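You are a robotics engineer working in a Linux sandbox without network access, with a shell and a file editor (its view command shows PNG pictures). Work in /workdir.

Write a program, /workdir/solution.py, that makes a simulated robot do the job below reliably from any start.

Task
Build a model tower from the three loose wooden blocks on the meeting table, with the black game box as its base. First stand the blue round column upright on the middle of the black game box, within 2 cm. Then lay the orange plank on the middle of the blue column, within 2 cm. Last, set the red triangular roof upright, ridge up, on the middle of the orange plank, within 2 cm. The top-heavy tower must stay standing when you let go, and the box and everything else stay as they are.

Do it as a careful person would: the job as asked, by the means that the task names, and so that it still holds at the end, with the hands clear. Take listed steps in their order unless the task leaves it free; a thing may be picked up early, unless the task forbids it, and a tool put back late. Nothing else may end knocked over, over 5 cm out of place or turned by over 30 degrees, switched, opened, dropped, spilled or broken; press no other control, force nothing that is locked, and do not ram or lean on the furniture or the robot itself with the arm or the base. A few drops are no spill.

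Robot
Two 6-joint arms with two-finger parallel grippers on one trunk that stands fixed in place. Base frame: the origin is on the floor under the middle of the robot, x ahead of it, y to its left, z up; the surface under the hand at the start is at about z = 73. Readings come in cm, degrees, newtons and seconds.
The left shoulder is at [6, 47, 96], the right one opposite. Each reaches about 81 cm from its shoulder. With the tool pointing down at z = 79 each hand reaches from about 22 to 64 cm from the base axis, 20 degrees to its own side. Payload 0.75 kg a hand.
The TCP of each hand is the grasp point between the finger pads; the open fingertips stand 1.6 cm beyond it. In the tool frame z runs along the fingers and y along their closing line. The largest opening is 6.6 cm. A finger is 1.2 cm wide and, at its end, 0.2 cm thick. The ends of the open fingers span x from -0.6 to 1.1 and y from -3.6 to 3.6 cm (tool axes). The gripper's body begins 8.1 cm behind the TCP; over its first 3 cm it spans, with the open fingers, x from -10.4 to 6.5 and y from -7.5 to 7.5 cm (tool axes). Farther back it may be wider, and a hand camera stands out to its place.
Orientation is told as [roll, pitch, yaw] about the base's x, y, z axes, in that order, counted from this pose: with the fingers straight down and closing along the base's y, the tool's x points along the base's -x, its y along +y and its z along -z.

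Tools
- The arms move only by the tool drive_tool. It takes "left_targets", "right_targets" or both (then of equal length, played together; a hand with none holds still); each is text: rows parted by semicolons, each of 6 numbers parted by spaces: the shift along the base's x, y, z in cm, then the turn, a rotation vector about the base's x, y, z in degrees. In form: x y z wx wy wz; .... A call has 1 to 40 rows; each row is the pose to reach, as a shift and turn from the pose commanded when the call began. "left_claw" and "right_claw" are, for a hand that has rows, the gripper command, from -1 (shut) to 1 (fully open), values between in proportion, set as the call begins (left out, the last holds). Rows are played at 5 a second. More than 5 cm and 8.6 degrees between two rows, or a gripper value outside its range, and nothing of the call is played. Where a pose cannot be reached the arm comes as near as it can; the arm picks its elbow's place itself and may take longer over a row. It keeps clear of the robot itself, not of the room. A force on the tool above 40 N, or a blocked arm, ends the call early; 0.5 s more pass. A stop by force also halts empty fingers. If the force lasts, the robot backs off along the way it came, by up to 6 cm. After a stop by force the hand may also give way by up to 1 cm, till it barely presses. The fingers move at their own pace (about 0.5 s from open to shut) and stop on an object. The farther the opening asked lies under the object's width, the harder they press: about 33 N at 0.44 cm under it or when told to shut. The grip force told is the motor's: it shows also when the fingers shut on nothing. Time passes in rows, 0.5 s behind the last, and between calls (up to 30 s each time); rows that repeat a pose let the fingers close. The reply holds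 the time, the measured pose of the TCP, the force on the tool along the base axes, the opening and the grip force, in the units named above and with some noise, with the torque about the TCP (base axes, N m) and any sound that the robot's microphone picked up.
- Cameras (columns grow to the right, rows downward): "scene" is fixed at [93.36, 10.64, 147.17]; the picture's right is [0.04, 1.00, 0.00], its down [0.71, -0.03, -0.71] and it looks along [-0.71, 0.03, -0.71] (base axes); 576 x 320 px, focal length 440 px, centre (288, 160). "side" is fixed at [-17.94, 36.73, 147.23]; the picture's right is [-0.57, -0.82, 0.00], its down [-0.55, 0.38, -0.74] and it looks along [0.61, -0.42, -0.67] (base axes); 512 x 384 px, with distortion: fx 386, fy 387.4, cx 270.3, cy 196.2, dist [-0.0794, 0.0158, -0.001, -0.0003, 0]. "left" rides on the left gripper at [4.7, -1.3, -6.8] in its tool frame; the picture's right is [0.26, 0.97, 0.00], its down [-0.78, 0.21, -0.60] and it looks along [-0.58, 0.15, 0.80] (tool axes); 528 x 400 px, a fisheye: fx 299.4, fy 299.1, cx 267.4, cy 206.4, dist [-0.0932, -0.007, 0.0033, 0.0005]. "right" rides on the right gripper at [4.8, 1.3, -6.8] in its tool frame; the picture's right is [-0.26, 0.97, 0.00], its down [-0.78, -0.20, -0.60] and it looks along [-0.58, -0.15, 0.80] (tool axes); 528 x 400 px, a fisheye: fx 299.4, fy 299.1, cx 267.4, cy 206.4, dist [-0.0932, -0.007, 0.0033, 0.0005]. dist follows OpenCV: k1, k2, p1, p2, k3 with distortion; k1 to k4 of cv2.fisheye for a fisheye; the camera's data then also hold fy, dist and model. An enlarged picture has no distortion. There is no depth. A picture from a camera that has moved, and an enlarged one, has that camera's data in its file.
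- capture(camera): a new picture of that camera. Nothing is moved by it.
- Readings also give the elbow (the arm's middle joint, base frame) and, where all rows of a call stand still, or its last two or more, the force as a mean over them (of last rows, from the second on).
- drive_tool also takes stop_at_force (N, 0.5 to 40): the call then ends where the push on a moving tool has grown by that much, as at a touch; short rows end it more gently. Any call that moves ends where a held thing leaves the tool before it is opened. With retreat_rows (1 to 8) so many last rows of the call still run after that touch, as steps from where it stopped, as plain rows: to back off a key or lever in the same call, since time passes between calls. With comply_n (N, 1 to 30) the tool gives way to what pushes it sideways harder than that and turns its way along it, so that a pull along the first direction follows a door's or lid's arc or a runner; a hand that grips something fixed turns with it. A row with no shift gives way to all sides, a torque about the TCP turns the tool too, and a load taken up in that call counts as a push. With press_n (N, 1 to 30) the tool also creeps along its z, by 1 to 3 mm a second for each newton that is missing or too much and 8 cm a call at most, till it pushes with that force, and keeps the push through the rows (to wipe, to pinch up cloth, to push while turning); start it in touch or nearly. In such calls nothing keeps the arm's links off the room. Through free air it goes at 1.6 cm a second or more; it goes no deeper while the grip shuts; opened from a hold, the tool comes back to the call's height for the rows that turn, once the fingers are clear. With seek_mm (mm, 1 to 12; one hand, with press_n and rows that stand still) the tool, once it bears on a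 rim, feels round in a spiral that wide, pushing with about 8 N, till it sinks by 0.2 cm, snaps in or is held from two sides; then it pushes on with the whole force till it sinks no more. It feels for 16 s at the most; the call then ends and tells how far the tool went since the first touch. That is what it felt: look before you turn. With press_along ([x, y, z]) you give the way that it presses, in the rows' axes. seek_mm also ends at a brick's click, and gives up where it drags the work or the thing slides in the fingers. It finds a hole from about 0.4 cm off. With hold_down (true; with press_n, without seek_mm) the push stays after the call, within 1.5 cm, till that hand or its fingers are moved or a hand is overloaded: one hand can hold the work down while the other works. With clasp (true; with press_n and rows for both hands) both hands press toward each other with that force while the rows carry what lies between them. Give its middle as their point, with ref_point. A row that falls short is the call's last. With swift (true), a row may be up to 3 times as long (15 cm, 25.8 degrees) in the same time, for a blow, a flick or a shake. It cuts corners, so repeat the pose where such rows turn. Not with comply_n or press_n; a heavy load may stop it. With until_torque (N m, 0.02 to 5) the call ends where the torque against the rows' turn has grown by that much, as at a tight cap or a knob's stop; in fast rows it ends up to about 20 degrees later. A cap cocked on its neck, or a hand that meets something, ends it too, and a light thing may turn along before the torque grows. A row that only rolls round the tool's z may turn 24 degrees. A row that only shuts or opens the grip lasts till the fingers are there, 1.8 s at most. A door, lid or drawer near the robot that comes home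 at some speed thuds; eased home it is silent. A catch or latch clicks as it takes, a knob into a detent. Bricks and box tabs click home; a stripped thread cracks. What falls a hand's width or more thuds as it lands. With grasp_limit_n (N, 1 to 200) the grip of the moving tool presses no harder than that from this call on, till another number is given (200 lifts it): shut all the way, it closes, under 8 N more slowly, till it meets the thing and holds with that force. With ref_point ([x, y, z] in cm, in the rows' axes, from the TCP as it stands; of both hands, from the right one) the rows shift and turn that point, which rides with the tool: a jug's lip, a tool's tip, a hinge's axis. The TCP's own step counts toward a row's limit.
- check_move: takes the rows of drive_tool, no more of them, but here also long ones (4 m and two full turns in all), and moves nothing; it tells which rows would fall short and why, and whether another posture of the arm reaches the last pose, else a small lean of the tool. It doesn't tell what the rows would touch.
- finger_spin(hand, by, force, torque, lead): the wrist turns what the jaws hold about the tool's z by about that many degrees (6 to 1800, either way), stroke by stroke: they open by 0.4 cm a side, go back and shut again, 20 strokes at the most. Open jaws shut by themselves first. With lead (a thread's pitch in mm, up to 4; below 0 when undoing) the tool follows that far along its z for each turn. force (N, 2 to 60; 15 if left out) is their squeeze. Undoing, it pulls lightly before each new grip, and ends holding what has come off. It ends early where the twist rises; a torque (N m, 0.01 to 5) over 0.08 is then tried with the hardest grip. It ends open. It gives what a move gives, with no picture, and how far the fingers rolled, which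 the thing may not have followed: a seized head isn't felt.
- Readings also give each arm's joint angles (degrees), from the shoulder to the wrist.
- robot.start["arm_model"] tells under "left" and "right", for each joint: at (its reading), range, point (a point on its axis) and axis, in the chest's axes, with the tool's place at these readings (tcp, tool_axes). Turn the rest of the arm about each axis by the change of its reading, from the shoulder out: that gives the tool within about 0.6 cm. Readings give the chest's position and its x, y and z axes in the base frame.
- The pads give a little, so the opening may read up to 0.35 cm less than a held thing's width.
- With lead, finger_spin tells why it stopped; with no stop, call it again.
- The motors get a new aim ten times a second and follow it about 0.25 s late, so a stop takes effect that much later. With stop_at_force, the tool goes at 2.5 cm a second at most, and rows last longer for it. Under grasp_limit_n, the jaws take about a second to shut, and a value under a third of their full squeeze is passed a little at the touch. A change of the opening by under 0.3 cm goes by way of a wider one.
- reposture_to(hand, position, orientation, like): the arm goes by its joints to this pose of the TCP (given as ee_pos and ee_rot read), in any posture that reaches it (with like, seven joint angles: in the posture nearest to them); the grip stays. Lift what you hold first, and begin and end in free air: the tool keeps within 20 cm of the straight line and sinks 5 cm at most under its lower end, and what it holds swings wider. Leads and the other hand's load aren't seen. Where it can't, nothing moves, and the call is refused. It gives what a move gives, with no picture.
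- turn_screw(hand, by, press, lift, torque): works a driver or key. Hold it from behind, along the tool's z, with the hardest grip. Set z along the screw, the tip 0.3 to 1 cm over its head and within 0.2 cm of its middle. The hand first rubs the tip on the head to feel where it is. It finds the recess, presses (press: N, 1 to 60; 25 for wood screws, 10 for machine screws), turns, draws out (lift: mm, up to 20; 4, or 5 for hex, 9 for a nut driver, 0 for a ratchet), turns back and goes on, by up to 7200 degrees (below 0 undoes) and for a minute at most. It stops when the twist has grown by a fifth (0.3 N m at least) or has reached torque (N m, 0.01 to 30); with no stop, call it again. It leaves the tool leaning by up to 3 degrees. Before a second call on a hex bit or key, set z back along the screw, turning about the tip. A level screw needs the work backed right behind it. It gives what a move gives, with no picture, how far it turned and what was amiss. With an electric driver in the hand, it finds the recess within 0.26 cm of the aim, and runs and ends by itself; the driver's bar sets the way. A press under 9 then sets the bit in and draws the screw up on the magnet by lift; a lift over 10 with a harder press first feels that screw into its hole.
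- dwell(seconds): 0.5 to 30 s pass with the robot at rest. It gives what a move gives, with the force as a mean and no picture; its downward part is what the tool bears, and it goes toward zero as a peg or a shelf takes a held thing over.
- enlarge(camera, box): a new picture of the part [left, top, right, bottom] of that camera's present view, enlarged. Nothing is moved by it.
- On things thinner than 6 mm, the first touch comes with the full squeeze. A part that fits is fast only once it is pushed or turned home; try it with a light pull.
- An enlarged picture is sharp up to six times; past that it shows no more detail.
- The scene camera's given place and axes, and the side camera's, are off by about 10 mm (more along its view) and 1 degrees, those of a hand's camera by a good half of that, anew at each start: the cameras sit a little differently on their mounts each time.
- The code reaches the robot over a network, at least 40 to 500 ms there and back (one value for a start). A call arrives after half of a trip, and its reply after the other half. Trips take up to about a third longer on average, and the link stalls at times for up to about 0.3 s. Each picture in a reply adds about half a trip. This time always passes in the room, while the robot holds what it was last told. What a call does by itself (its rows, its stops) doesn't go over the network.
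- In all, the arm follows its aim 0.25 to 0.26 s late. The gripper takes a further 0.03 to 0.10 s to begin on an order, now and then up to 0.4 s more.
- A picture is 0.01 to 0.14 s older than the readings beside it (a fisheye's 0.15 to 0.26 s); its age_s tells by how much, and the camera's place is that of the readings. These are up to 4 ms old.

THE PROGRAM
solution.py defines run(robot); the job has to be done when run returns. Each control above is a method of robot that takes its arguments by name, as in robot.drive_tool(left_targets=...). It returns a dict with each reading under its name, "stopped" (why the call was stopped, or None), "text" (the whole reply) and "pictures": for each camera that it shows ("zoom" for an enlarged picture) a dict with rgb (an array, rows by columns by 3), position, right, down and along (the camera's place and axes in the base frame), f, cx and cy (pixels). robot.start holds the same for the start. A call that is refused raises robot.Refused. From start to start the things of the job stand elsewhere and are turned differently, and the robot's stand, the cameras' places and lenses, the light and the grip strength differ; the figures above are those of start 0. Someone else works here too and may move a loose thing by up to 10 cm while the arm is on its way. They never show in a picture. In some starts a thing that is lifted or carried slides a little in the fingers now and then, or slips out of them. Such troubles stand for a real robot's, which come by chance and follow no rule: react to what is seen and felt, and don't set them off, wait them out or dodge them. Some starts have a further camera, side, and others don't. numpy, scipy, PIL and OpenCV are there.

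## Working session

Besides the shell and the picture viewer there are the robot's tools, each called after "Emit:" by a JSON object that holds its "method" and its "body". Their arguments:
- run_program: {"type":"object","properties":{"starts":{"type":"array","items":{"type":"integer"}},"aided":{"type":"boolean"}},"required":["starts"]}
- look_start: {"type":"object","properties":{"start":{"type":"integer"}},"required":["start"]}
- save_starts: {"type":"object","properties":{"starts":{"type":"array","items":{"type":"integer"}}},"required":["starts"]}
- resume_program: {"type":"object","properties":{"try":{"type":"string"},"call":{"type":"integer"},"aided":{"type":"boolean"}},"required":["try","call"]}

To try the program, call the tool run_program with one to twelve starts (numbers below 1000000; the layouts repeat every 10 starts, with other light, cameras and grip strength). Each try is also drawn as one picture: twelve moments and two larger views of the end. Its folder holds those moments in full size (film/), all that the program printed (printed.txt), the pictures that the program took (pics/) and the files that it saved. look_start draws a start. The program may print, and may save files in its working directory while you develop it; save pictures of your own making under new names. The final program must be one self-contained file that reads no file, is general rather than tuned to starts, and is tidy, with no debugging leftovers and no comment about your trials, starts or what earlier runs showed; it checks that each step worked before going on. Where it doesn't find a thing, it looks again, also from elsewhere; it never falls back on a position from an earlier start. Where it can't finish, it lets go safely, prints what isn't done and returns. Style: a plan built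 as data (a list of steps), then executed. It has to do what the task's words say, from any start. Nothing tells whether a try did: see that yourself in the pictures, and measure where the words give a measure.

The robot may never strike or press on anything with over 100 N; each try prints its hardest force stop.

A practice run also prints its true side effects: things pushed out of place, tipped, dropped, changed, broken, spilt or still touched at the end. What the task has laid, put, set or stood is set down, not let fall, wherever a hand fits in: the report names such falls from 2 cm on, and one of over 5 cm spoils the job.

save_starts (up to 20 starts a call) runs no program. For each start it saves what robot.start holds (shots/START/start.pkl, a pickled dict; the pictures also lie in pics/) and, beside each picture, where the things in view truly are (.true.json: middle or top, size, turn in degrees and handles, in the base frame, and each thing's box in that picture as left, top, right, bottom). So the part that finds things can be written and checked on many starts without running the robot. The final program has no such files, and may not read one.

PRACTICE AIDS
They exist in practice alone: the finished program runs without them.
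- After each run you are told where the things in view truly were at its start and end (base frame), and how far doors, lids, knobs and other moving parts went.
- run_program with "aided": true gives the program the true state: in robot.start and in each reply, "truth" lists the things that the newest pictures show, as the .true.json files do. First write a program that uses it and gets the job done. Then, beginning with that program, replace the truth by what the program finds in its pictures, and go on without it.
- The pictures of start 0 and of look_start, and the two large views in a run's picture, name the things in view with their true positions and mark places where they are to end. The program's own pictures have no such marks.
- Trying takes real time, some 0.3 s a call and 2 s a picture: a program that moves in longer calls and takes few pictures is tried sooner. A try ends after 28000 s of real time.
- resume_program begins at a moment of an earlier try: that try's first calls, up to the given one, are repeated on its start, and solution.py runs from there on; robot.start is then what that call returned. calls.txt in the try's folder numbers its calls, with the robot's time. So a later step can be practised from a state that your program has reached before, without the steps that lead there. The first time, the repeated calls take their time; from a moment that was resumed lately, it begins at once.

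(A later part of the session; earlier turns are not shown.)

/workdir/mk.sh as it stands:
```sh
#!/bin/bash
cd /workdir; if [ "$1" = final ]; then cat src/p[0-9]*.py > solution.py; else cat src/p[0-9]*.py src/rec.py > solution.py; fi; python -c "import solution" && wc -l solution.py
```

```bash
cd /workdir; cat src/p8_job.py; cat src/exp_grips.py; cat src/rec.py
```

```text
# ---------------------------------------------------------------- looking

CAMERA_SLACK = (0.7, 0.7, 0.7, 0.6, 0.6, 0.6)       # of a fixed camera's told place
FIT_SLACK = (0.15, 0.15, 0.15, 0.5, 0.5, 0.5)       # between fits of different things in one picture
HOLD_SLACK = np.array([0.8, 0.3, 0.8, 4.0, 15.0, 10.0])
# how a held block may have slid ahead and down, and swung between the fingers; the plainest first
SLIPS = sorted(product((0, -0.9, 0.9), (0, 0.9, 1.8, 2.7, -0.9), (0, -20, 20, -40, 40)), key=np.count_nonzero)


class Scene:
    """What is known of the things on the table, and the ways to look at them."""

    def __init__(self, robot, hands):
        self.robot, self.hands = robot, hands
        self.poses = {PLATE: np.eye(4)}     # of all that is known and in no hand
        self.room = Room()
        self.cameras = {name: (told_pose(picture), doubt_of(CAMERA_SLACK))
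                        for name, picture in robot.start["pictures"].items() if name not in ("left", "right")}
        self.clues = {block: Clues() for block in LOOSE}

    def survey(self, pictures=None):
        """Looks for the box and the blocks with all cameras."""
        views = self._fixed_views(pictures)
        for hand in self.hands:
            picture = pictures[hand.side] if pictures else hand.capture()
            if len(hand.mounts) < 3 and hand.opening > FULLY_OPEN - 0.2:
                hand.calibrate(picture)
            views[hand.side] = hand.view(picture, self.poses)
        self._locate_box(views)
        if BOX not in self.poses:
            return
        for hand in self.hands:
            hand.learn(views[hand.side])
        steady = [copy(view) for view in views.values()]
        for view in steady:
            view.doubt = doubt_of(FIRM)
        for block in reversed(LOOSE):
            if not any(hand.load is block for hand in self.hands) and not self.bears_load(block):
                believed = self.poses.pop(block, None)
                tops = [self.top_of(base) for base in (COLUMN, PLANK) if base in self.poses]
                frame = find_block(steady, block, self.poses[BOX], tops, believed, self.clues[block])
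                if frame is not None:
                    self.poses[block] = frame
        for view in views.values():
            self.room.add(view)

    def look(self, hand):
        """A view of a hand's camera, which also tells how the hand lies and how it holds its load."""
        picture = hand.capture()
        if hand.load:
            self._find_load(hand, picture)
        view = hand.view(picture, self.poses)
        in_view = len(LID.edges(view, self.poses[BOX], 3).points)
        aligned = align(view, self.poses[BOX]) if in_view >= 30 else None
        if aligned is None and in_view >= 80:
            aligned = self._locate_box({**self._fixed_views(), hand.side: view})[hand.side]
        hand.learn(aligned or view)
        return aligned or view

    def inspect(self, hand, block):
        """Takes a close look at a block, and says whether it lies about where it was believed to."""
        view = self.look(hand)
        view.doubt = view.doubt + doubt_of(FIT_SLACK)
        believed = self.poses[block]
        sighting = sight(view, block, [believed], 0.7)
        if sighting.credit < 0.7:
            turns = [0] if block.stands_round(believed) else [0, -12, 12, -24, 24]
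            wider = sight(view, block, [moved(believed, [0, 0, 0, 0, 0, turn]) for turn in turns], 2.8)
            sighting = max(sighting, wider, key=lambda each: each.credit)
        if sighting.credit < 0.45:
            return False
        self.poses[block], self.clues[block].last_place = sighting.pose, sighting.pose[:3, 3]
        hand.learn(sighting.view)
        return True

    def top_of(self, block):
        """The middle of a block's top."""
        frame = self.poses[block]
        return np.r_[apply(frame, block.middle)[:2], apply(frame, block.corners)[:, 2].max()]

    def offset(self, block, base):
        """How far a block stands from the middle of a base; infinite unless it is upright on it."""
        if block not in self.poses or base not in self.poses:
            return np.inf
        miss = self.poses[block][:3, 3] - self.top_of(base)
        upright = tilt_of(self.poses[block][:3, 2]) < 10 and abs(miss[2]) < 0.5
        return norm(miss[:2]) if upright else np.inf

    def bears_load(self, block):
        return any(self.offset(other, block) < 3 for other in LOOSE)

    def _fixed_views(self, pictures=None):
        views = {name: View((pictures or self.robot.capture(camera=name)["pictures"])[name], *camera)
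                 for name, camera in self.cameras.items()}
        for view in views.values():
            view.screens = self.poses
        return views

    def _locate_box(self, views):
        """Takes the box to be where the surest views show it, and corrects the views' places by it."""
        believed = self.poses.get(BOX)
        lids = {name: lid for name, view in views.items() if (lid := find_lid(view, believed))}
        if lids:
            first = next(iter(lids.values())).pose
            weights = [1 / np.trace(lid.doubt[:2, :2]) for lid in lids.values()]
            steps = [step_between(first, lid.pose) for lid in lids.values()]
            seen, margin = moved(first, np.average(steps, 0, weights)), 0.7 + 4 / np.sqrt(sum(weights))
            if believed is None:
                self.poses[BOX] = seen
            elif norm(apply(seen, BOX.corners) - apply(believed, BOX.corners)).max() > margin:
                print("The box has been moved.")
                for block, frame in self.poses.items():
                    if block is not PLATE and frame[2, 3] > LID_Z - 0.5:
                        self.poses[block] = seen @ inverse(believed) @ frame
        for name, view in views.items() if BOX in self.poses else ():
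            lid = lids.get(name)
            start = self.poses[BOX] @ inverse(lid.pose) @ lid.view.carrier if lid else None
            views[name] = align(view, self.poses[BOX], start) or view
        self.cameras = {name: (views[name].carrier, views[name].doubt) for name in self.cameras}
        return views

    def _find_load(self, hand, picture):
        """Fits the held block, which may have slid or swung between the fingers."""
        block, view = hand.load, View(picture, np.eye(4), mount=hand.mount)
        Fingers(hand.opening).cover(view)
        view.screens = {BOX: inverse(hand.pose) @ self.poses[BOX]}
        believed = hand.hold @ pose(block.middle)

        def merit(result):
            change = step_between(believed, result.pose)
            surprise = min(12, 8 * norm(change[:3]) + 0.5 * norm(change[3:]))
            return 100 * result.found / (result.sought + 20) - surprise

        best = fit(view, Centred(block), believed, HOLD_SLACK / 8, narrowing(8))
        down = -hand.pose[2, :3] * [1, 0, 1]
        for ahead, drop, swing in SLIPS:
            slide = ahead * np.cross([0, 1, 0], down) + drop * down
            start = pose(PINCH + slide, rot([0, swing, 0])) @ pose(-PINCH) @ believed
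            best = max(best, fit(view, Centred(block), start, HOLD_SLACK, narrowing(30, 6)), key=merit)
            if best.support > 0.85:
                break
        if best.support < 0.4:
            raise Trouble(f"the {block.name} can't be made out between the fingers")
        hand.hold = best.pose @ pose(-block.middle)


class Centred:
    """A block with its frame in its middle."""

    def __init__(self, block):
        self.block = block

    def edges(self, view, frame, reach):
        return self.block.edges(view, frame @ pose(-self.block.middle), reach)


# ---------------------------------------------------------------- the job

@dataclass(frozen=True)
class Step:
    text: str
    block: Block
    base: Block


PLAN = [Step("stand the blue column on the middle of the black game box", COLUMN, BOX),
        Step("lay the orange plank on the middle of the blue column", PLANK, COLUMN),
        Step("set the red roof, ridge up, on the middle of the orange plank", ROOF, PLANK)]
MOST_ACTIONS = 100
# where a hand looks from when a thing isn't found: fingertips, facing and lean, as for the left hand
LOOKOUTS = [((33, 20, 99), -25, 0), ((33, 14, 97), -70, -25),
            ((36, 26, 99), 15, -15), ((42, 14, 97), -20, 20)]


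class Builder:
    """Carries out the steps of a plan."""

    def __init__(self, robot, plan):
        self.plan = plan
        self.hands = [Hand(robot, "left"), Hand(robot, "right")]
        self.scene = Scene(robot, self.hands)
        self.poses = self.scene.poses
        self.planner = Planner(self.hands, self.poses, self.scene.room)
        self.setbacks = 0                   # troubles since the last grip
        self.look_due = False               # whether all has to be looked over before the next grip
        self.scene.survey(robot.start["pictures"])

    def work(self):
        """Acts till all steps are seen to be done, or till it is of no more use."""
        troubles = Counter()
        for _ in range(MOST_ACTIONS):
            steps = self.open_steps()
            if not steps and not self.look_due:
                return
            try:
                self.act(steps[0] if steps else None)
            except Trouble as trouble:
                print(f"Trouble: {trouble}.")
                kind = str(trouble).split(":")[0]
                troubles[kind] += 1
                if isinstance(trouble, Dropped):
                    self.scene.clues[trouble.block].last_place = trouble.place
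                if isinstance(trouble, Blocked):
                    self.planner.bumps.append(trouble.tool)
                if troubles[kind] == trouble.most_repeats:
                    return
                self.setbacks, self.look_due = self.setbacks + 1, True
                self.planner.unrest = 3.0 * (troubles[kind] - 1) / trouble.most_repeats

    def finish(self):
        """Lets go safely of whatever is still held, and takes the hands away."""
        for hand in self.hands:
            with suppress(Trouble):
                self.let_go(hand)
        with suppress(Trouble):
            self.withdraw()

    def open_steps(self):
        """The steps from the first on whose block does not stand well on its base."""
        for index, step in enumerate(self.plan):
            if self.scene.offset(step.block, step.base) > (1.6 if self.scene.bears_load(step.block) else 1.0):
                return self.plan[index:]
        return []

    def act(self, step):
        """Does the next thing toward a step: it sets a block down, looks round, or fetches a block."""
        hand = next((hand for hand in self.hands if hand.load), None)
        if hand:
            if hand.load is not step.block or self.setbacks >= 3 or not self.stack(hand, step.base):
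                self.let_go(hand)
        elif self.look_due:
            self.look_round()
        elif BOX not in self.poses or step.block not in self.poses:
            self.seek(step.block if BOX in self.poses else BOX)
        elif stray := self._stray(step):
            self.fetch(stray, None)
        else:
            self.fetch(step.block, step.base)

    def look_round(self):
        self.withdraw()
        self.scene.survey()
        self.look_due = False

    def seek(self, thing):
        """Looks for a thing from ever more places."""
        for ((x, y, z), yaw, lean), hand in product(LOOKOUTS, self.hands):
            goal = hand_pose([x, y * hand.sign, z], yaw * hand.sign, lean)
            if BOX not in self.poses or self.planner.cost(hand, goal[None])[0] < 2:
                self.travel(hand, goal)
                self.scene.survey()
            if thing in self.poses:
                return
        raise Hopeless(f"the {thing.name} is nowhere to be seen")

    def fetch(self, block, base):
        """Takes a block up for its base, or brings it into a pose from which that can be done."""
        leg = self.planner.next_leg(block, base)
        if self.reach(leg):
            {"carry": self.carry, "swing": self.swing, "tip over": self.tip_over}[leg.deed](leg)

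    def reach(self, leg):
        """Brings the open fingers round a block; False if it lies so that a new plan is needed."""
        hand, block = leg.hand, leg.block
        planned = self.poses[block]
        self.travel(hand, planned @ leg.grip @ STAND_OFF)
        for turn, height in enumerate((3.0, 0.0, 0.0, 0.0)):
            found = self.scene.inspect(hand, block)
            change = step_between(planned, self.poses[block])
            if not found or norm(change[:3]) > 2.5 or norm(change[3:]) > 15:
                if turn:
                    hand.back_off()
                if found:
                    return False
                self.scene.clues[block].decoys.append(self.poses[block][:3, 3])
                raise Trouble(f"the {block.name} is not where it was seen")
            goal = moved(self.poses[block] @ leg.grip, height * UP)
            if not height and norm(apply(goal, PINCH) - apply(hand.pose, PINCH)) < 0.35:
                break
            hand.ease(goal)
        return True

    def carry(self, leg):
        """Grips a block, checks by the opening and by a look that it is held, and takes it to its spot."""
        hand, block = leg.hand, leg.block
        hand.shut()
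        if not block.width - 0.7 < hand.opening < 6.2:
            hand.release()
            hand.back_off()
            raise Trouble(f"the fingers did not close on the {block.name}")
        hand.take_up(block, self.poses.pop(block))
        self.setbacks = 0
        self.scene.look(hand)
        if leg.spot is not None:
            self.put_on_table(hand, block.alike(leg.spot))

    def swing(self, leg):
        """Pushes one end of a block round with the finger that is next to it, and checks that it turned."""
        hand, block = leg.hand, leg.block
        frame, self.poses[block] = self.poses[block], leg.spot
        for shift in leg.stroke[1:]:
            hand.ease(moved(frame @ leg.grip, shift), tries=0)
        hand.back_off()
        self.look_round()
        if block in self.poses and abs(self.poses[block][:3, 0] @ frame[:3, 1]) < 0.2:
            raise Trouble(f"the {block.name} did not swing round")

    def tip_over(self, leg):
        """Pushes the top of a block with the finger that is next to it, till it settles on its foot."""
        hand, block = leg.hand, leg.block
        frame = self.poses.pop(block)
        beyond = apply(inverse(frame) @ hand.pose, PINCH)[2] - block.height / 2
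        hand.follow(np.array([hand.pose, moved(hand.pose, 4.0 * np.sign(beyond) * frame[:3, 2] + 1.5 * UP)]))
        hand.back_off()
        self.look_round()
        if block in self.poses and block.on_side(self.poses[block]):
            raise Trouble(f"the {block.name} did not tip over")

    def stack(self, hand, base):
        """Sets the held block on the middle of a base; False if the hand can't get there."""
        frame = self.planner.best_place(hand, *self.planner.places(hand.load, base))
        if frame is None:
            return False
        stood = self.poses[base]
        if base is not BOX:
            self.travel(hand, self.planner.vantage(hand, base, moved(frame @ inverse(hand.hold), HOVER * UP)))
            if not self.scene.inspect(hand, base):
                self.scene.survey()
            if base not in self.poses or norm((self.poses[base] - stood)[:3, 3]) > 0.5 + hand.play:
                raise Trouble(f"the {base.name} is no longer where it was put")
            self.poses[base] = stood
        self.put(hand, base, inverse(stood) @ frame)
        self.look_due |= not self.open_steps()
        return True

    def put_on_table(self, hand, frames, frame_cost=0.0):
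        frame = self.planner.best_place(hand, frames, frame_cost)
        if frame is None:
            raise Trouble(f"there is no place to put the {hand.load.name} down")
        self.put(hand, PLATE, frame)

    def let_go(self, hand):
        """Puts a hand's load on a free spot of the table; failing that, on whatever is under it."""
        if hand.load:
            with suppress(Trouble):
                self.put_on_table(hand, *self.planner.aside(hand.load, hand.pose[:3, 3]))
        if hand.load:
            self.look_due = True
            gap = apply(hand.pose @ hand.hold, hand.load.corners)[:, 2].min() - TABLE_Z
            if not hand.touch_down(gap, 3.2):
                hand.follow(np.array([hand.pose, moved(hand.pose, 2 * HOVER * UP)]))
                raise Trouble(f"there is nothing under the {hand.load.name}")
            hand.release()
            hand.back_off()

    def put(self, hand, base, place):
        """Sets the held block down in a pose that is given in the frame of a base, and checks on it."""
        block = hand.load
        self.travel(hand, moved(self.poses[base] @ place @ inverse(hand.hold), HOVER * UP))
        gap = self._steer(hand, base, place)
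        if gap is None or not hand.touch_down(gap):
            hand.follow(np.array([hand.pose, moved(hand.pose, HOVER * UP)]))
            raise Trouble(f"the {block.name} could not be brought onto its place")
        landed, level = hand.pose @ hand.hold, apply(self.poses[base] @ place, block.corners)[:, 2].min()
        self.poses[block] = block.settled(landed, level)
        hand.release()
        hand.back_off()
        self.look_due |= not self.scene.inspect(hand, block)

    def _steer(self, hand, base, place):
        """Brings the held block close over its place, and tells the gap left; None if that fails."""
        block = hand.load
        for turn in range(7):
            self.scene.look(hand)
            frame, now = self.poses[base] @ place, hand.pose @ hand.hold
            miss = norm((apply(frame, block.middle) - apply(now, block.middle))[:2])
            gap = apply(now, block.corners)[:, 2].min() - apply(frame, block.corners)[:, 2].min()
            tilt = tilt_of(now[:3, :3] @ frame[2, :3])
            unsure = base is not PLATE and hand.play > 0.5
            if unsure or miss > 3 or tilt > 15 or (gap < 0.2 and miss > 0.6):
                return None
            if gap < 0.9 and (gap < 0.2 or miss < 0.25 + 0.05 * turn and tilt < 2 + 0.5 * turn):
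                return gap
            height = 1.5 if gap > 2.2 or miss > 1 or tilt > 6 else min(gap, 0.6)
            hand.ease(moved(frame @ inverse(hand.hold), height * UP))
        return None

    def _stray(self, step):
        """The topmost of the blocks of later steps that lie in the way of the tower."""
        later = [each.block for each in self.plan[self.plan.index(step) + 1:] if each.block in self.poses]
        strays = [block for block in later if norm(self.poses[block][:2, 3] - self.poses[BOX][:2, 3]) < 8
                  or self.scene.offset(block, step.block) < 3]
        return max(strays, key=lambda block: self.scene.top_of(block)[2], default=None)

    def travel(self, hand, goal):
        for other in self.hands:
            if other is not hand:
                self.park(other)
        hand.follow(self.planner.route(hand, goal))

    def park(self, hand):
        if not hand.parked and not hand.load:
            if hand.opening < FULLY_OPEN - 0.3:
                hand.release()
            stands = np.array([hand_pose([25, y * hand.sign, 101], -55 * hand.sign, 0) for y in (38, 34, 30)])
            stand = stands[np.argmin(self.planner.cost(hand, stands) + [0, 0.5, 1])]
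            hand.follow(self.planner.route(hand, stand))
            hand.parked = True

    def withdraw(self):
        for hand in self.hands:
            self.park(hand)


def run(robot):
    builder = Builder(robot, PLAN)
    try:
        builder.work()
    except (ArithmeticError, LookupError, ValueError) as error:
        print(f"Trouble: {error!r}.")
    builder.finish()
    for step in builder.open_steps():
        print(f"Not done: {step.text}.")

# ================================================================ practice: the first grip of each block is forced
def force(robot):
    t = [t for t in robot.start['truth'] if t['name'] == 'toy plank'][0]['centre'][:2]
    case = min(CASES, key=lambda c: norm(np.subtract(c[0], t))); say('CASE', case)
    want = {PLANK: case[1], ROOF: case[2]}; grips0 = Planner.grips; carry0 = Builder.carry
    def grips(block):
        g, c = grips0(block)
        if block in want:
            along, skew = want[block]
            keep = (abs(abs(apply(g, PINCH)[:, 0]) - along) < .1) & (abs(abs(wrap(bearing(g[:, :3, 1]) - 90, 180)) - skew) < 1)
            g, c = g[keep], c[keep] * 0
        return g, c
    def carry(b, leg): want.pop(leg.block, None); carry0(b, leg)
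    Planner.grips = staticmethod(grips); Builder.carry = carry
    _plain(robot)
_plain = _run; _run = force


# ================================================================ development recorder
import pickle, time, traceback, sys
np.set_printoptions(precision=2, suppress=True, linewidth=200)
LOG = []; TRUTH = {}; CLOCK = [0]; LAST = {}
NAMES = {'toy column': COLUMN, 'toy plank': PLANK, 'toy roof': ROOF, 'game box': BOX}
class Rec:
    def __init__(s, r): s._r = r; s.start = r.start; s.Refused = r.Refused
    def __getattr__(s, k):
        f = getattr(s._r, k)
        def g(**a):
            rep = f(**a); CLOCK[0] += 1
            LOG.append(('call', k, a, rep if k == 'capture' else {n: v for n, v in rep.items() if n != 'pictures'}))
            if 'truth' in rep and k == 'capture':
                TRUTH.clear(); TRUTH.update({NAMES[t['name']]: t for t in rep['truth'] if t['name'] in NAMES and (t['name'] != 'game box' or t['size'][0] == 28)})
            if k != 'capture' and rep.get('pictures'): LAST['pics'] = LAST.get('pics', 0) + 1
            if k == 'drive_tool' and (rep.get('sound') or 'heard' in rep['text']): say('   sound', rep.get('sound'), [l for l in rep['text'].split('\n') if 'heard' in l])
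            return rep
        return g
DBG = []
def say(*a): DBG.append(' '.join(map(str, ('%3d' % CLOCK[0], *a))))
_print = print
def print(*a, **k): say(*a); _print('%3d' % CLOCK[0], *a, **k)
def _desc(h, t):
    st, an, _ = posture(h.shoulder, t); yaw = bearing(t[:3, 1]) - 90; lean = np.degrees(np.arcsin(t[:3, 2] @ rot([0, 0, yaw])[:, 0]))
    return f'{apply(t, PINCH).round(1)} yaw {wrap(yaw):.0f} lean {lean:.0f} d {st:.1f} q {np.round(an)}'
def _cmp(sc, block, frame):
    if block not in TRUTH: return ''
    t = TRUTH[block]; c = apply(frame, (block.low + block.high) / 2)
    if BOX in TRUTH:
        b = TRUTH[BOX]; c = apply(pose([*b['centre'][:2], 77], rot([0, 0, b['yaw']])) @ inverse(sc.poses[BOX]), c)
    return f"err{'' if BOX in TRUTH else '(abs)'} {c - t['centre']} tilt {tilt_of(frame[:3, 2]):.1f}/{t['tilt']}"
def wrapm(cls, name, after):
    f = getattr(cls, name)
    def g(self, *a, **k):
        r = f(self, *a, **k); after(self, r, *a, **k); return r
    setattr(cls, name, g)
_fit = fit
def fit(view, shape, *a, **k):
    r = _fit(view, shape, *a, **k); LAST.setdefault(type(shape).__name__, []).append((r.found, r.sought)); return r
_sight = sight
def sight(*a):
    r = _sight(*a); LAST.setdefault('sight', []).append(r); return r
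_look = Scene.look
def look(sc, hand):
    for k in ('Lid', 'Centred', 'sight', 'Block'): LAST[k] = []
    st = dict(side=hand.side, errors=(hand.errors.values, hand.errors.covariance), mount=hand.mount, load=hand.load and hand.load.name, hold=hand.hold, poses={b.name: p for b, p in sc.poses.items()})
    try: r = _look(sc, hand)
    finally:
        st.update(reading=hand.reading, opening=hand.opening, after=hand.pose, doubt=hand.doubt, hold2=hand.hold); LOG.append(('look', st))
    e = hand.errors.step(hand.reading); roll = e[3:] @ hand.reading[:3, 2]
    say(f'   look {hand.side[0]} lid', ' '.join('%d/%d' % x for x in LAST['Lid'][:3]) + '.' * len(LAST['Lid'][3:]), f'roll {roll:.1f} off {e[:3].round(1)} {(e[3:] - roll * hand.reading[:3, 2]).round(1)} sd {np.trace(hand.doubt[:2, :2]) ** .5:.2f}',
        f'load {[round(float(a / max(b, 1)), 2) for a, b in LAST["Centred"][:2]]} max {max(a / max(b, 1) for a, b in LAST["Centred"]):.2f} of {len(LAST["Centred"])} w {hand.opening:.2f} mid {apply(hand.hold, hand.load.middle)} ' + _cmp(sc, hand.load, hand.pose @ hand.hold) if hand.load else '')
    return r
Scene.look = look
def _insp(sc, r, hand, block):
    s = max(LAST['sight'], key=lambda s: s.credit); LOG.append(('inspect', block.name, s.pose, s.view.carrier, s.credit))
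    say(f'     inspect {block.name} {r} credit {s.credit:.2f} shown {s.shown:.2f} pinch {apply(inverse(s.pose) @ hand.pose, PINCH)}', _cmp(sc, block, s.pose))
wrapm(Scene, 'inspect', _insp)
wrapm(Scene, 'survey', lambda sc, r, *a: (LOG.append(('survey', {b.name: p for b, p in sc.poses.items()}, sc.cameras, [(h.pose, h.mount, h.opening) for h in sc.hands])), say('survey', {b.name[-6:]: (p[:3, 3].round(1).tolist(), round(bearing(p[:3, 0])), round(tilt_of(p[:3, 2]))) for b, p in sc.poses.items() if b is not PLATE}, 'cpu', round(time.process_time()))))
wrapm(Planner, 'next_leg', lambda pl, leg, *a: say(f'LEG {leg.deed} {leg.block.name} {leg.hand.side} cost {leg.cost:.1f} along {abs(apply(leg.grip, PINCH)[0]):.0f} skew {0 if leg.block.round else wrap(bearing(leg.grip[:3, 1]) - 90, 180):.0f}', _desc(leg.hand, pl.poses[leg.block] @ leg.grip), '' if leg.spot is None else f'RELAY {leg.spot[:2, 3]}'))
wrapm(Planner, 'best_place', lambda pl, f, hand, *a: say('  place', None if f is None else _desc(hand, f @ inverse(hand.hold))))
wrapm(Planner, 'vantage', lambda pl, f, hand, base, tool: say('  vantage', (f - tool)[:3, 3]))
wrapm(Planner, 'route', lambda pl, p, hand, goal: (LOG.append(('route', hand.side, p)), say(f'  route {hand.side[0]} worst {pl.cost(hand, p[3:-2]).max():.1f} top {apply(p, PINCH)[:, 2].max():.0f}')))
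wrapm(Hand, 'ease', lambda h, r, goal, *a, **k: say('     eased, miss', step_between(h.pose, goal).round(2)))
wrapm(Hand, 'shut', lambda h, r: say('   shut', h.opening))
_td = Hand.touch_down
def td(h, gap, *a):
    p = h.pose; r = _td(h, gap, *a); say(f'   touch_down {r} gap {gap:.2f} moved', step_between(p, h.pose)); return r
Hand.touch_down = td
wrapm(Builder, 'put', lambda b, r, *a: say('  PUT', [round(float(b.scene.offset(s.block, s.base)), 2) for s in PLAN]))
_run = run
def run(robot):
    LOG.append(('start', robot.start))
    try: _run(Rec(robot))
    except Exception: traceback.print_exc(file=sys.stdout)
    finally:
        say('cpu', round(time.process_time()), 'extra pics', LAST.get('pics'))
        pickle.dump(LOG, open('log.pkl', 'wb')); open('dbg.txt', 'w').write('\n'.join(DBG) + '\n')
```

```bash
cd /workdir; mkdir -p src_v6 && cp src/*.py src_v6/; cat src/p[0-9]*.py src/rec.py src/exp_grips.py > solution.py; echo "CASES=[((47.5,14.5),(3,22),(1.8,22))]" >> solution.py; python -c "import solution"; ls runs | tail -5
```

```text
021_start86
022_start80
022_start81
022_start85
022_start89
```

Emit:
{"method": "run_program", "body": {"starts": [89], "aided": true}}

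```text
start 89: the program ran to its end; ended at 365 s after 261 calls; force stops 0; side effects: none; picture: runs/023_start89/film.png
truly, at the start (base frame, cm): toy column middle [39.6, 25.6, 75.5], turned 147.0 degrees; game box middle [41.3, -9.2, 75.0], turned -135.0 degrees; toy plank middle [47.7, 14.5, 74.0], turned -135.0 degrees; toy roof middle [29.8, -31.0, 74.7], turned -135.0 degrees; torn carton front flap middle [51.2, 50.9, 96.6], turned to 100.0 degrees (shut 0.0, open 130.0); bag of wetsuits middle [69.2, 41.4, 91.3], turned -118.0 degrees; torn carton middle [69.2, 41.4, 83.0], turned -118.0 degrees
truly, at the end (base frame, cm): toy column middle [41.2, -9.0, 79.5], turned 32.0 degrees; game box middle [41.3, -9.2, 75.0], turned -135.0 degrees; toy plank middle [41.4, -9.2, 83.0], turned 114.0 degrees; toy roof middle [41.4, -9.0, 85.7], turned 114.0 degrees; torn carton front flap middle [51.2, 50.9, 96.6], turned to 100.0 degrees (shut 0.0, open 130.0)
truly, parts that move: torn carton front flap turns from 0 (shut) to 130 (open) degrees: 100 at the start, 100 to 100 on the way, 100 at the end
 89 Trouble: the orange plank could not be brought onto its place.
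 96 Trouble: the orange plank could not be brought onto its place.
103 Trouble: the orange plank could not be brought onto its place.
198 Trouble: the red roof is not where it was seen.
```

```bash
cd /workdir; cat runs/023_start89/dbg.txt | cut -c1-220
```

```text
  0 CASE ((47.5, 14.5), (3, 22), (1.8, 22))
  0 survey {'me box': ([41.9, -9.6, 77.0], -134, 0), 'd roof': ([30.6, -31.8, 73.0], 46, 0), ' plank': ([47.9, 14.1, 73.0], 46, 0), 'column': ([40.0, 25.2, 73.0], 0, 0)} cpu 29
  0 LEG carry blue column left cost 1.2 along 0 skew 0 [40.  25.2 75.7] yaw 50 lean 38 d 40.9 q [  46.   56. -133.   43.] 
  0   route r worst 0.1 top 103
  1   route l worst 0.4 top 100
  4    look l lid  roll -0.9 off [-0.  -0.2 -0.1] [-0.8  0.6 -0. ] sd 0.75 
  4      inspect blue column True credit 0.84 shown 1.00 pinch [-3.74 -4.76 10.76] err [ 0.3   0.17 -0.  ] tilt 0.0/0
 12      eased, miss [-0.02 -0.01 -0.   -0.05 -0.03  0.31]
 14    look l lid  roll -0.7 off [ 0.1 -0.3  0.1] [-0.6  0.6  0. ] sd 0.68 
 14      inspect blue column True credit 0.87 shown 1.00 pinch [0.1  0.   5.58] err [ 0.23  0.22 -0.  ] tilt 0.0/0
 17      eased, miss [-0.11  0.05  0.02  0.42  0.13 -0.03]
 19    look l lid  roll -0.5 off [ 0.1 -0.3  0. ] [-0.5  0.7  0.2] sd 0.61 
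 19      inspect blue column True credit 0.72 shown 1.00 pinch [ 0.08 -0.02  2.5 ] err [ 0.23  0.25 -0.  ] tilt 0.0/0
 20    shut 3.43
 22    look l lid  roll -0.5 off [ 0.1 -0.3 -0. ] [-0.6  0.9  0.2] sd 0.55 load [0.61, 0.6] max 0.63 of 76 w 3.43 mid [0.39 0.03 1.02] err [0.23 0.18 0.02] tilt 0.3/0
 22   place [41.9 -9.7 79.5] yaw -64 lean 37 d 54.7 q [-10.  28.  15.  26.]
 22   route l worst 0.4 top 83
 26    look l lid 158/161 158/161 159/162. roll -1.4 off [ 0.5 -0.6  0.4] [-1.  -0.7  0.2] sd 0.19 load [0.86, 0.73] max 0.86 of 2 w 3.43 mid [0.38 0.03 1.02] err [-0.08 -0.08  0.04] tilt 0.3/0
 31      eased, miss [ 0.06 -0.08  0.08 -0.16 -0.13  0.19]
 33    look l lid 180/184 180/184 180/184. roll -1.5 off [ 0.5 -0.7  0.4] [-0.8 -0.7  0.2] sd 0.07 load [0.87, 0.89] max 0.89 of 2 w 3.43 mid [0.38 0.03 1.05] err [ 0.01 -0.1  -0.03] tilt 0.2/1
 36      eased, miss [ 0.28 -0.12  0.35 -0.33 -0.25  0.1 ]
 38    look l lid 170/176 170/176 170/176. roll -1.5 off [ 0.5 -0.7  0.4] [-0.8 -0.6  0.2] sd 0.06 load [0.89, 0.9] max 0.90 of 2 w 3.43 mid [0.39 0.03 1.06] err [-0.08 -0.1   0.01] tilt 0.8/1
 41    touch_down True gap 0.28 moved [ 0.05 -0.02 -0.32 -0.17 -0.07 -0.02]
 45    look l lid 295/299 295/299 295/299. roll -1.5 off [ 0.4 -0.6  0.4] [-0.8 -0.6  0.2] sd 0.12 
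 45      inspect blue column True credit 0.97 shown 1.00 pinch [6.14 1.5  8.45] err [-0.04 -0.2  -0.  ] tilt 0.0/0
 45   PUT [0.14, inf, inf]
 45 LEG carry orange plank left cost 8.0 along 3 skew -22 [50.2 16.1 74.2] yaw 24 lean 37 d 48.9 q [  51.   48. -107.   31.] 
 45   route l worst 0.2 top 85
 48    look l lid  roll -1.4 off [ 0.2 -0.4  0.1] [-0.3  0.5 -0. ] sd 0.61 
 48      inspect orange plank True credit 0.94 shown 1.00 pinch [-2.67  1.98  9.32] err [ 0.11 -0.08 -0.  ] tilt 0.0/0
 56      eased, miss [ 0.03 -0.09  0.07  0.08 -0.19 -0.33]
 58    look l lid  roll -1.2 off [ 0.2 -0.4  0.1] [-0.1  0.4  0. ] sd 0.60 
 58      inspect orange plank True credit 0.96 shown 0.78 pinch [ 3.16 -0.23  4.07] err [ 0.07 -0.1  -0.  ] tilt 0.0/0
 64      eased, miss [ 0.07  0.07  0.15 -0.29 -0.1   0.24]
 66    look l lid  roll -1.2 off [ 0.2 -0.4  0.1] [-0.1  0.4  0.1] sd 0.57 
 66      inspect orange plank True credit 0.81 shown 1.00 pinch [ 2.92 -0.7   0.96] err [-0.1   0.01  0.  ] tilt 0.0/0
 69      eased, miss [-0.03  0.02 -0.06  0.01  0.1  -0.17]
 71    look l lid  roll -1.1 off [ 0.3 -0.4  0. ] [-0.   0.2  0.1] sd 0.55 
 71      inspect orange plank True credit 0.83 shown 0.98 pinch [ 2.99 -0.72  1.07] err [-0.25  0.09  0.  ] tilt 0.0/0
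 72      eased, miss [ 0.04  0.   -0.1  -0.29  0.04  0.38]
 73    shut 3.89
 75    look l lid  roll -1.1 off [ 0.3 -0.5 -0.1] [-0.   0.3  0.1] sd 0.53 load [0.78, 0.93] max 0.93 of 2 w 3.89 mid [ 2.78  0.06 -0.19] err [ 0.28 -0.1  -0.26] tilt 0.4/1
 75   place [ 42.9 -12.1  83.4] yaw -63 lean 37 d 57.4 q [-5. 39.  9. 23.]
 75   vantage [3.97 5.41 0.  ]
 75   route l worst 0.7 top 87
 79    look l lid 32/35 32/35 32/35. roll -1.3 off [ 0.4 -0.6  0.3] [-0.9 -0.6  0.1] sd 0.47 load [0.88, 0.74] max 0.88 of 2 w 3.89 mid [ 2.8   0.06 -0.18] err [-0.08 -0.24 -0.17] tilt 1.6/1
 79      inspect blue column False credit 0.32 shown 0.10 pinch [ 1.29 -5.48 12.79] err [-0.1  -0.07 -0.  ] tilt 0.0/0
 85 survey {'me box': ([41.9, -9.6, 77.0], -134, 0), 'd roof': ([30.6, -31.8, 73.0], 46, 0), 'column': ([41.7, -9.6, 77.0], 106, 0)} cpu 39
 85   route l worst 2.3 top 90
 88    look l lid  roll -1.3 off [ 0.4 -0.5  0.3] [-0.8 -0.5  0.1] sd 0.50 load [0.85, 0.79] max 0.85 of 76 w 3.89 mid [ 2.82  0.06 -0.18] err [-0.22 -0.08 -0.23] tilt 1.1/1
 89 Trouble: the orange plank could not be brought onto its place.
 89   place [ 42.9 -12.1  83.5] yaw -63 lean 37 d 57.4 q [-5. 39.  9. 23.]
 89   vantage [3.97 5.41 0.  ]
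 89   route l worst 5.8 top 94
 92    look l lid 38/42 38/42 38/42. roll -1.3 off [ 0.4 -0.6  0.3] [-0.9 -0.6  0.1] sd 0.44 load [0.88, 0.8] max 0.88 of 2 w 3.89 mid [ 2.81  0.06 -0.18] err [-0.07 -0.17 -0.15] tilt 1.2/1
 92      inspect blue column True credit 0.48 shown 0.21 pinch [ 1.52 -5.54 12.44] err [-0.1  -0.06 -0.  ] tilt 0.0/0
 92   route l worst 2.3 top 89
 95    look l lid  roll -1.3 off [ 0.4 -0.5  0.3] [-0.8 -0.5  0.1] sd 0.52 load [0.85, 0.8] max 0.85 of 76 w 3.89 mid [ 2.82  0.05 -0.18] err [-0.17 -0.09 -0.29] tilt 0.9/1
 96 Trouble: the orange plank could not be brought onto its place.
 96   place [ 42.9 -12.1  83.5] yaw -63 lean 37 d 57.4 q [-5. 39.  9. 23.]
 96   vantage [3.97 5.41 0.  ]
 96   route l worst 4.8 top 93
 99    look l lid 40/42 40/42 39/42. roll -1.3 off [ 0.4 -0.6  0.3] [-0.8 -0.6  0.1] sd 0.44 load [0.87, 0.79] max 0.87 of 2 w 3.89 mid [ 2.81  0.05 -0.17] err [-0.09 -0.15 -0.17] tilt 1.1/1
 99      inspect blue column True credit 0.46 shown 0.17 pinch [ 1.56 -5.23 12.62] err [-0.09 -0.09 -0.  ] tilt 0.0/0
 99   route l worst 2.3 top 90
102    look l lid  roll -1.3 off [ 0.4 -0.6  0.3] [-0.8 -0.5  0.1] sd 0.52 load [0.85, 0.77] max 0.85 of 2 w 3.89 mid [ 2.81  0.05 -0.17] err [-0.24 -0.13 -0.26] tilt 1.1/1
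103 Trouble: the orange plank could not be brought onto its place.
103   place [53.4 16.4 74.5] yaw 31 lean 37 d 52.5 q [  46.   55. -104.   25.]
103   route l worst 3.9 top 93
106    look l lid  roll -1.3 off [ 0.2 -0.4  0.1] [-0.3  0.5 -0. ] sd 0.65 load [0.95, 0.97] max 0.97 of 2 w 3.89 mid [ 2.79  0.05 -0.16] err [ 0.19 -0.15  0.01] tilt 0.4/2
111      eased, miss [-0.04  0.04  0.03 -0.07 -0.01  0.15]
113    look l lid  roll -1.3 off [ 0.2 -0.4  0.1] [-0.4  0.5 -0. ] sd 0.65 load [0.96, 0.96] max 0.96 of 2 w 3.89 mid [ 2.79  0.04 -0.16] err [ 0.21 -0.14  0.02] tilt 0.0/2
114      eased, miss [ 0.02  0.03 -0.07 -0.15 -0.3   0.08]
116    look l lid  roll -1.3 off [ 0.2 -0.4  0.1] [-0.4  0.5 -0. ] sd 0.65 load [0.95, 0.94] max 0.95 of 2 w 3.89 mid [ 2.8   0.04 -0.17] err [ 0.2  -0.19  0.01] tilt 0.3/3
119    touch_down True gap 0.60 moved [ 0.01  0.02 -0.51 -0.09 -0.16  0.08]
123    look l lid  roll -1.2 off [ 0.2 -0.4  0.1] [-0.4  0.6  0. ] sd 0.65 
123      inspect orange plank True credit 0.87 shown 1.00 pinch [-3.46  1.02  7.87] err [ 0.13 -0.15 -0.  ] tilt 0.0/0
123   PUT [0.14, inf, inf]
123   route l worst 0.2 top 101
130 survey {'me box': ([41.9, -9.6, 77.0], -134, 0), 'd roof': ([30.6, -31.8, 73.0], 46, 0), ' plank': ([51.0, 14.9, 73.0], 30, 0), 'column': ([41.7, -9.6, 77.0], 106, 0)} cpu 50
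130 LEG carry orange plank left cost 3.6 along 0 skew 0 [51.  14.9 74.2] yaw -150 lean -37 d 51.6 q [47. 55. 72. 26.] 
130   route l worst 0.1 top 104
133    look l lid 31/31 31/31 31/31. roll -1.2 off [ 0.1 -0.4  0.1] [-0.3  0.8  0.1] sd 0.33 
133      inspect orange plank True credit 0.99 shown 1.00 pinch [-3.91  0.51 10.98] err [ 0.22  0.14 -0.  ] tilt 0.0/0
141      eased, miss [-0.02 -0.02 -0.12  0.29  0.07 -0.17]
143    look l lid  roll -1.2 off [ 0.2 -0.4  0.2] [-0.1  0.5  0.1] sd 0.50 
143      inspect orange plank True credit 0.95 shown 1.00 pinch [0.25 0.03 4.25] err [ 0.12  0.05 -0.  ] tilt 0.0/0
147      eased, miss [-0.07  0.11  0.03 -0.06  0.13 -0.17]
149    look l lid  roll -1.1 off [ 0.2 -0.4  0.2] [-0.1  0.5  0.1] sd 0.52 
149      inspect orange plank True credit 0.94 shown 1.00 pinch [ 0.   -0.19  1.05] err [ 0.1   0.05 -0.  ] tilt 0.0/0
150    shut 3.88
152    look l lid  roll -1.0 off [ 0.2 -0.4  0.1] [-0.   0.5  0.2] sd 0.50 load [0.9, 1.0] max 1.00 of 2 w 3.88 mid [ 0.3  -0.09  1.1 ] err [0.11 0.05 0.02] tilt 1.8/0
152   place [41.7 -9.7 83. ] yaw 116 lean -36 d 54.5 q [  -8.   32. -167.   30.]
152   vantage [5.51 9.31 0.  ]
152   route l worst 1.0 top 87
157    look l lid 170/171 170/171 171/171. roll -1.3 off [ 0.2 -0.5  0.3] [-0.6 -0.3  0. ] sd 0.22 load [0.98, 0.95] max 0.98 of 2 w 3.88 mid [ 0.27 -0.1   1.18] err [-0.15 -0.01 -0.09] tilt 3.4/5
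157      inspect blue column True credit 0.90 shown 1.00 pinch [ 8.34 -7.    9.87] err [-0.17 -0.13 -0.  ] tilt 0.0/0
157   route l worst 101.1 top 87
160    look l lid 77/80 77/80 77/80. roll -1.3 off [ 0.2 -0.5  0.4] [-0.9 -0.4 -0.1] sd 0.30 load [0.91, 0.92] max 0.92 of 2 w 3.88 mid [ 0.26 -0.1   1.2 ] err [-0.23 -0.02 -0.28] tilt 1.5/4
165      eased, miss [ 0.2  -0.25  0.59 -0.65 -0.74 -0.17]
167    look l lid 104/104 104/104 103/104. roll -1.3 off [ 0.3 -0.6  0.4] [-0.8 -0.4  0. ] sd 0.24 load [0.94, 0.94] max 0.94 of 2 w 3.88 mid [ 0.22 -0.1   1.14] err [-0.16 -0.04 -0.09] tilt 1.1/3
168      eased, miss [-0.05  0.01 -0.12 -0.12  0.06  0.3 ]
170    look l lid 102/105 102/105 105/107. roll -1.4 off [ 0.4 -0.6  0.5] [-0.8 -0.4  0. ] sd 0.21 load [0.93, 0.91] max 0.93 of 2 w 3.88 mid [ 0.21 -0.1   1.12] err [-0.14 -0.02 -0.13] tilt 0.2/2
175    touch_down True gap 0.75 moved [ 0.18 -0.13 -0.84 -0.4  -0.29 -0.05]
179    look l lid 243/246 243/246 243/246. roll -1.3 off [ 0.3 -0.5  0.4] [-0.7 -0.1 -0.1] sd 0.23 
179      inspect orange plank True credit 0.92 shown 1.00 pinch [-4.2  -0.45  8.33] err [-0.07 -0.09 -0.  ] tilt 0.0/0
179   PUT [0.14, 0.19, inf]
179 LEG carry red roof right cost 4.2 along 2 skew 22 [ 31.8 -30.5  73.9] yaw 68 lean -0 d 31.0 q [ -0.  29. -35.  57.] 
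179   route l worst 100.8 top 101
181   route r worst 0.1 top 104
184    look r lid 181/188 181/188 181/188. roll 5.0 off [ 0.9 -0.8  0.2] [ 1.1  2.3 -0. ] sd 0.24 
184      inspect red roof True credit 0.90 shown 1.00 pinch [ 0.67 -1.09 11.75] err [-0.1  -0.32  0.05] tilt 0.0/0
195      eased, miss [-0.03 -0.06  0.1  -0.13  0.05 -0.34]
197    look r lid 134/148 134/148 134/148. roll 5.4 off [ 1. -1.  0.] [ 0.6  2.5 -0. ] sd 0.26 
197      inspect red roof False credit 0.00 shown 1.00 pinch [ 1.51 -0.12  3.66] err [-9.39  1.47  0.05] tilt 0.0/0
198 Trouble: the red roof is not where it was seen.
198   route r worst 0.0 top 101
205 survey {'me box': ([41.9, -9.6, 77.0], -134, 0), 'column': ([41.7, -9.6, 77.0], 106, 0), 'd roof': ([40.4, -33.4, 73.0], 38, 0), ' plank': ([41.9, -9.7, 82.0], -65, 0)} cpu 70
205 LEG carry red roof right cost 3.7 along 2 skew -22 [ 41.8 -32.2  73.9] yaw 16 lean 0 d 39.1 q [-0. 39.  6. 48.] 
205   route r worst 0.0 top 104
208    look r lid 84/88 84/88 84/89. roll 4.6 off [ 1.  -0.7  0. ] [ 1.4  2.3 -0. ] sd 0.31 
208      inspect red roof True credit 0.88 shown 1.00 pinch [ 0.14  0.7  11.13] err [ 0.08 -0.15  0.05] tilt 0.0/0
216      eased, miss [-0.03  0.11  0.04  0.18  0.19  0.31]
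218    look r lid  roll 4.3 off [ 0.9 -0.7  0.1] [ 1.4  2.3 -0. ] sd 0.50 
218      inspect red roof True credit 0.83 shown 1.00 pinch [ 1.8  -0.38  3.78] err [-0.04 -0.    0.05] tilt 0.0/0
221      eased, miss [ 0.03 -0.04  0.05 -0.02 -0.09  0.07]
223    look r lid  roll 4.2 off [ 0.9 -0.7  0. ] [ 1.4  2.5 -0. ] sd 0.51 
223      inspect red roof True credit 0.88 shown 1.00 pinch [1.76 0.01 0.82] err [-0.05  0.05  0.05] tilt 0.0/0
224    shut 3.88
226    look r lid  roll 4.2 off [ 0.9 -0.7  0. ] [ 1.3  2.6 -0. ] sd 0.49 load [0.84, 0.91] max 0.91 of 2 w 3.88 mid [2.05 0.02 0.79] err [-0.08 -0.01 -0.02] tilt 1.2/0
226   place [ 42.7 -11.2  84.8] yaw -64 lean -1 d 51.7 q [  1.  69. 107.  43.]
226   vantage [-5.37 -2.67  0.  ]
226   route r worst 0.2 top 89
229    look r lid 71/73 71/73 71/73. roll 4.3 off [ 0.5 -0.8  0.2] [0.4 3.1 0.1] sd 0.37 load [0.97, 1.0] max 1.00 of 2 w 3.88 mid [2.02 0.06 0.75] err [-0.1   0.04 -0.07] tilt 1.5/2
229      inspect orange plank True credit 0.84 shown 1.00 pinch [ 1.76 -6.65  9.22] err [-0.01 -0.01 -0.  ] tilt 0.0/0
229   route r worst 0.2 top 91
232    look r lid 153/154 153/154 152/153. roll 3.9 off [ 0.4 -0.8  0.2] [ 0.8  3.1 -0. ] sd 0.32 load [0.99, 1.0] max 1.00 of 2 w 3.88 mid [2.03 0.08 0.74] err [-0.13  0.12 -0.06] tilt 0.8/1
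237      eased, miss [ 0.08 -0.04  0.07 -0.   -0.01 -0.23]
239    look r lid 156/162 156/162 155/161. roll 4.2 off [ 0.5 -0.8  0.2] [ 0.9  3.1 -0. ] sd 0.23 load [0.95, 0.96] max 0.96 of 2 w 3.88 mid [2.01 0.06 0.77] err [-0.09 -0.07 -0.06] tilt 0.5/1
243      eased, miss [ 0.12  0.18  0.26  0.18 -0.28 -0.06]
245    look r lid 157/163 157/163 155/162. roll 4.3 off [ 0.5 -0.8  0.2] [ 1.   3.1 -0. ] sd 0.19 load [0.83, 0.9] max 0.90 of 2 w 3.88 mid [2.05 0.12 0.69] err [-0.06  0.01  0.09] tilt 1.1/1
250    touch_down True gap 0.37 moved [ 0.13  0.31 -0.39  0.4  -0.59  0.13]
254    look r lid 247/250 247/250 247/250. roll 3.5 off [ 0.4 -0.8  0.2] [ 0.8  3.3 -0.1] sd 0.27 
254      inspect red roof True credit 0.92 shown 1.00 pinch [ 0.45 -0.6   8.75] err [-0.08 -0.06  0.05] tilt 0.0/0
254   PUT [0.14, 0.19, 0.24]
254   route r worst 0.4 top 101
261 survey {'me box': ([41.9, -9.6, 77.0], -134, 0), 'column': ([41.7, -9.6, 77.0], 106, 0), ' plank': ([41.9, -9.7, 82.0], -65, 0), 'd roof': ([41.9, -9.5, 84.0], -65, 0)} cpu 75
261 cpu 75 extra pics None
```

```bash
cd /workdir; ./mk.sh
```

```text
1874 solution.py
```

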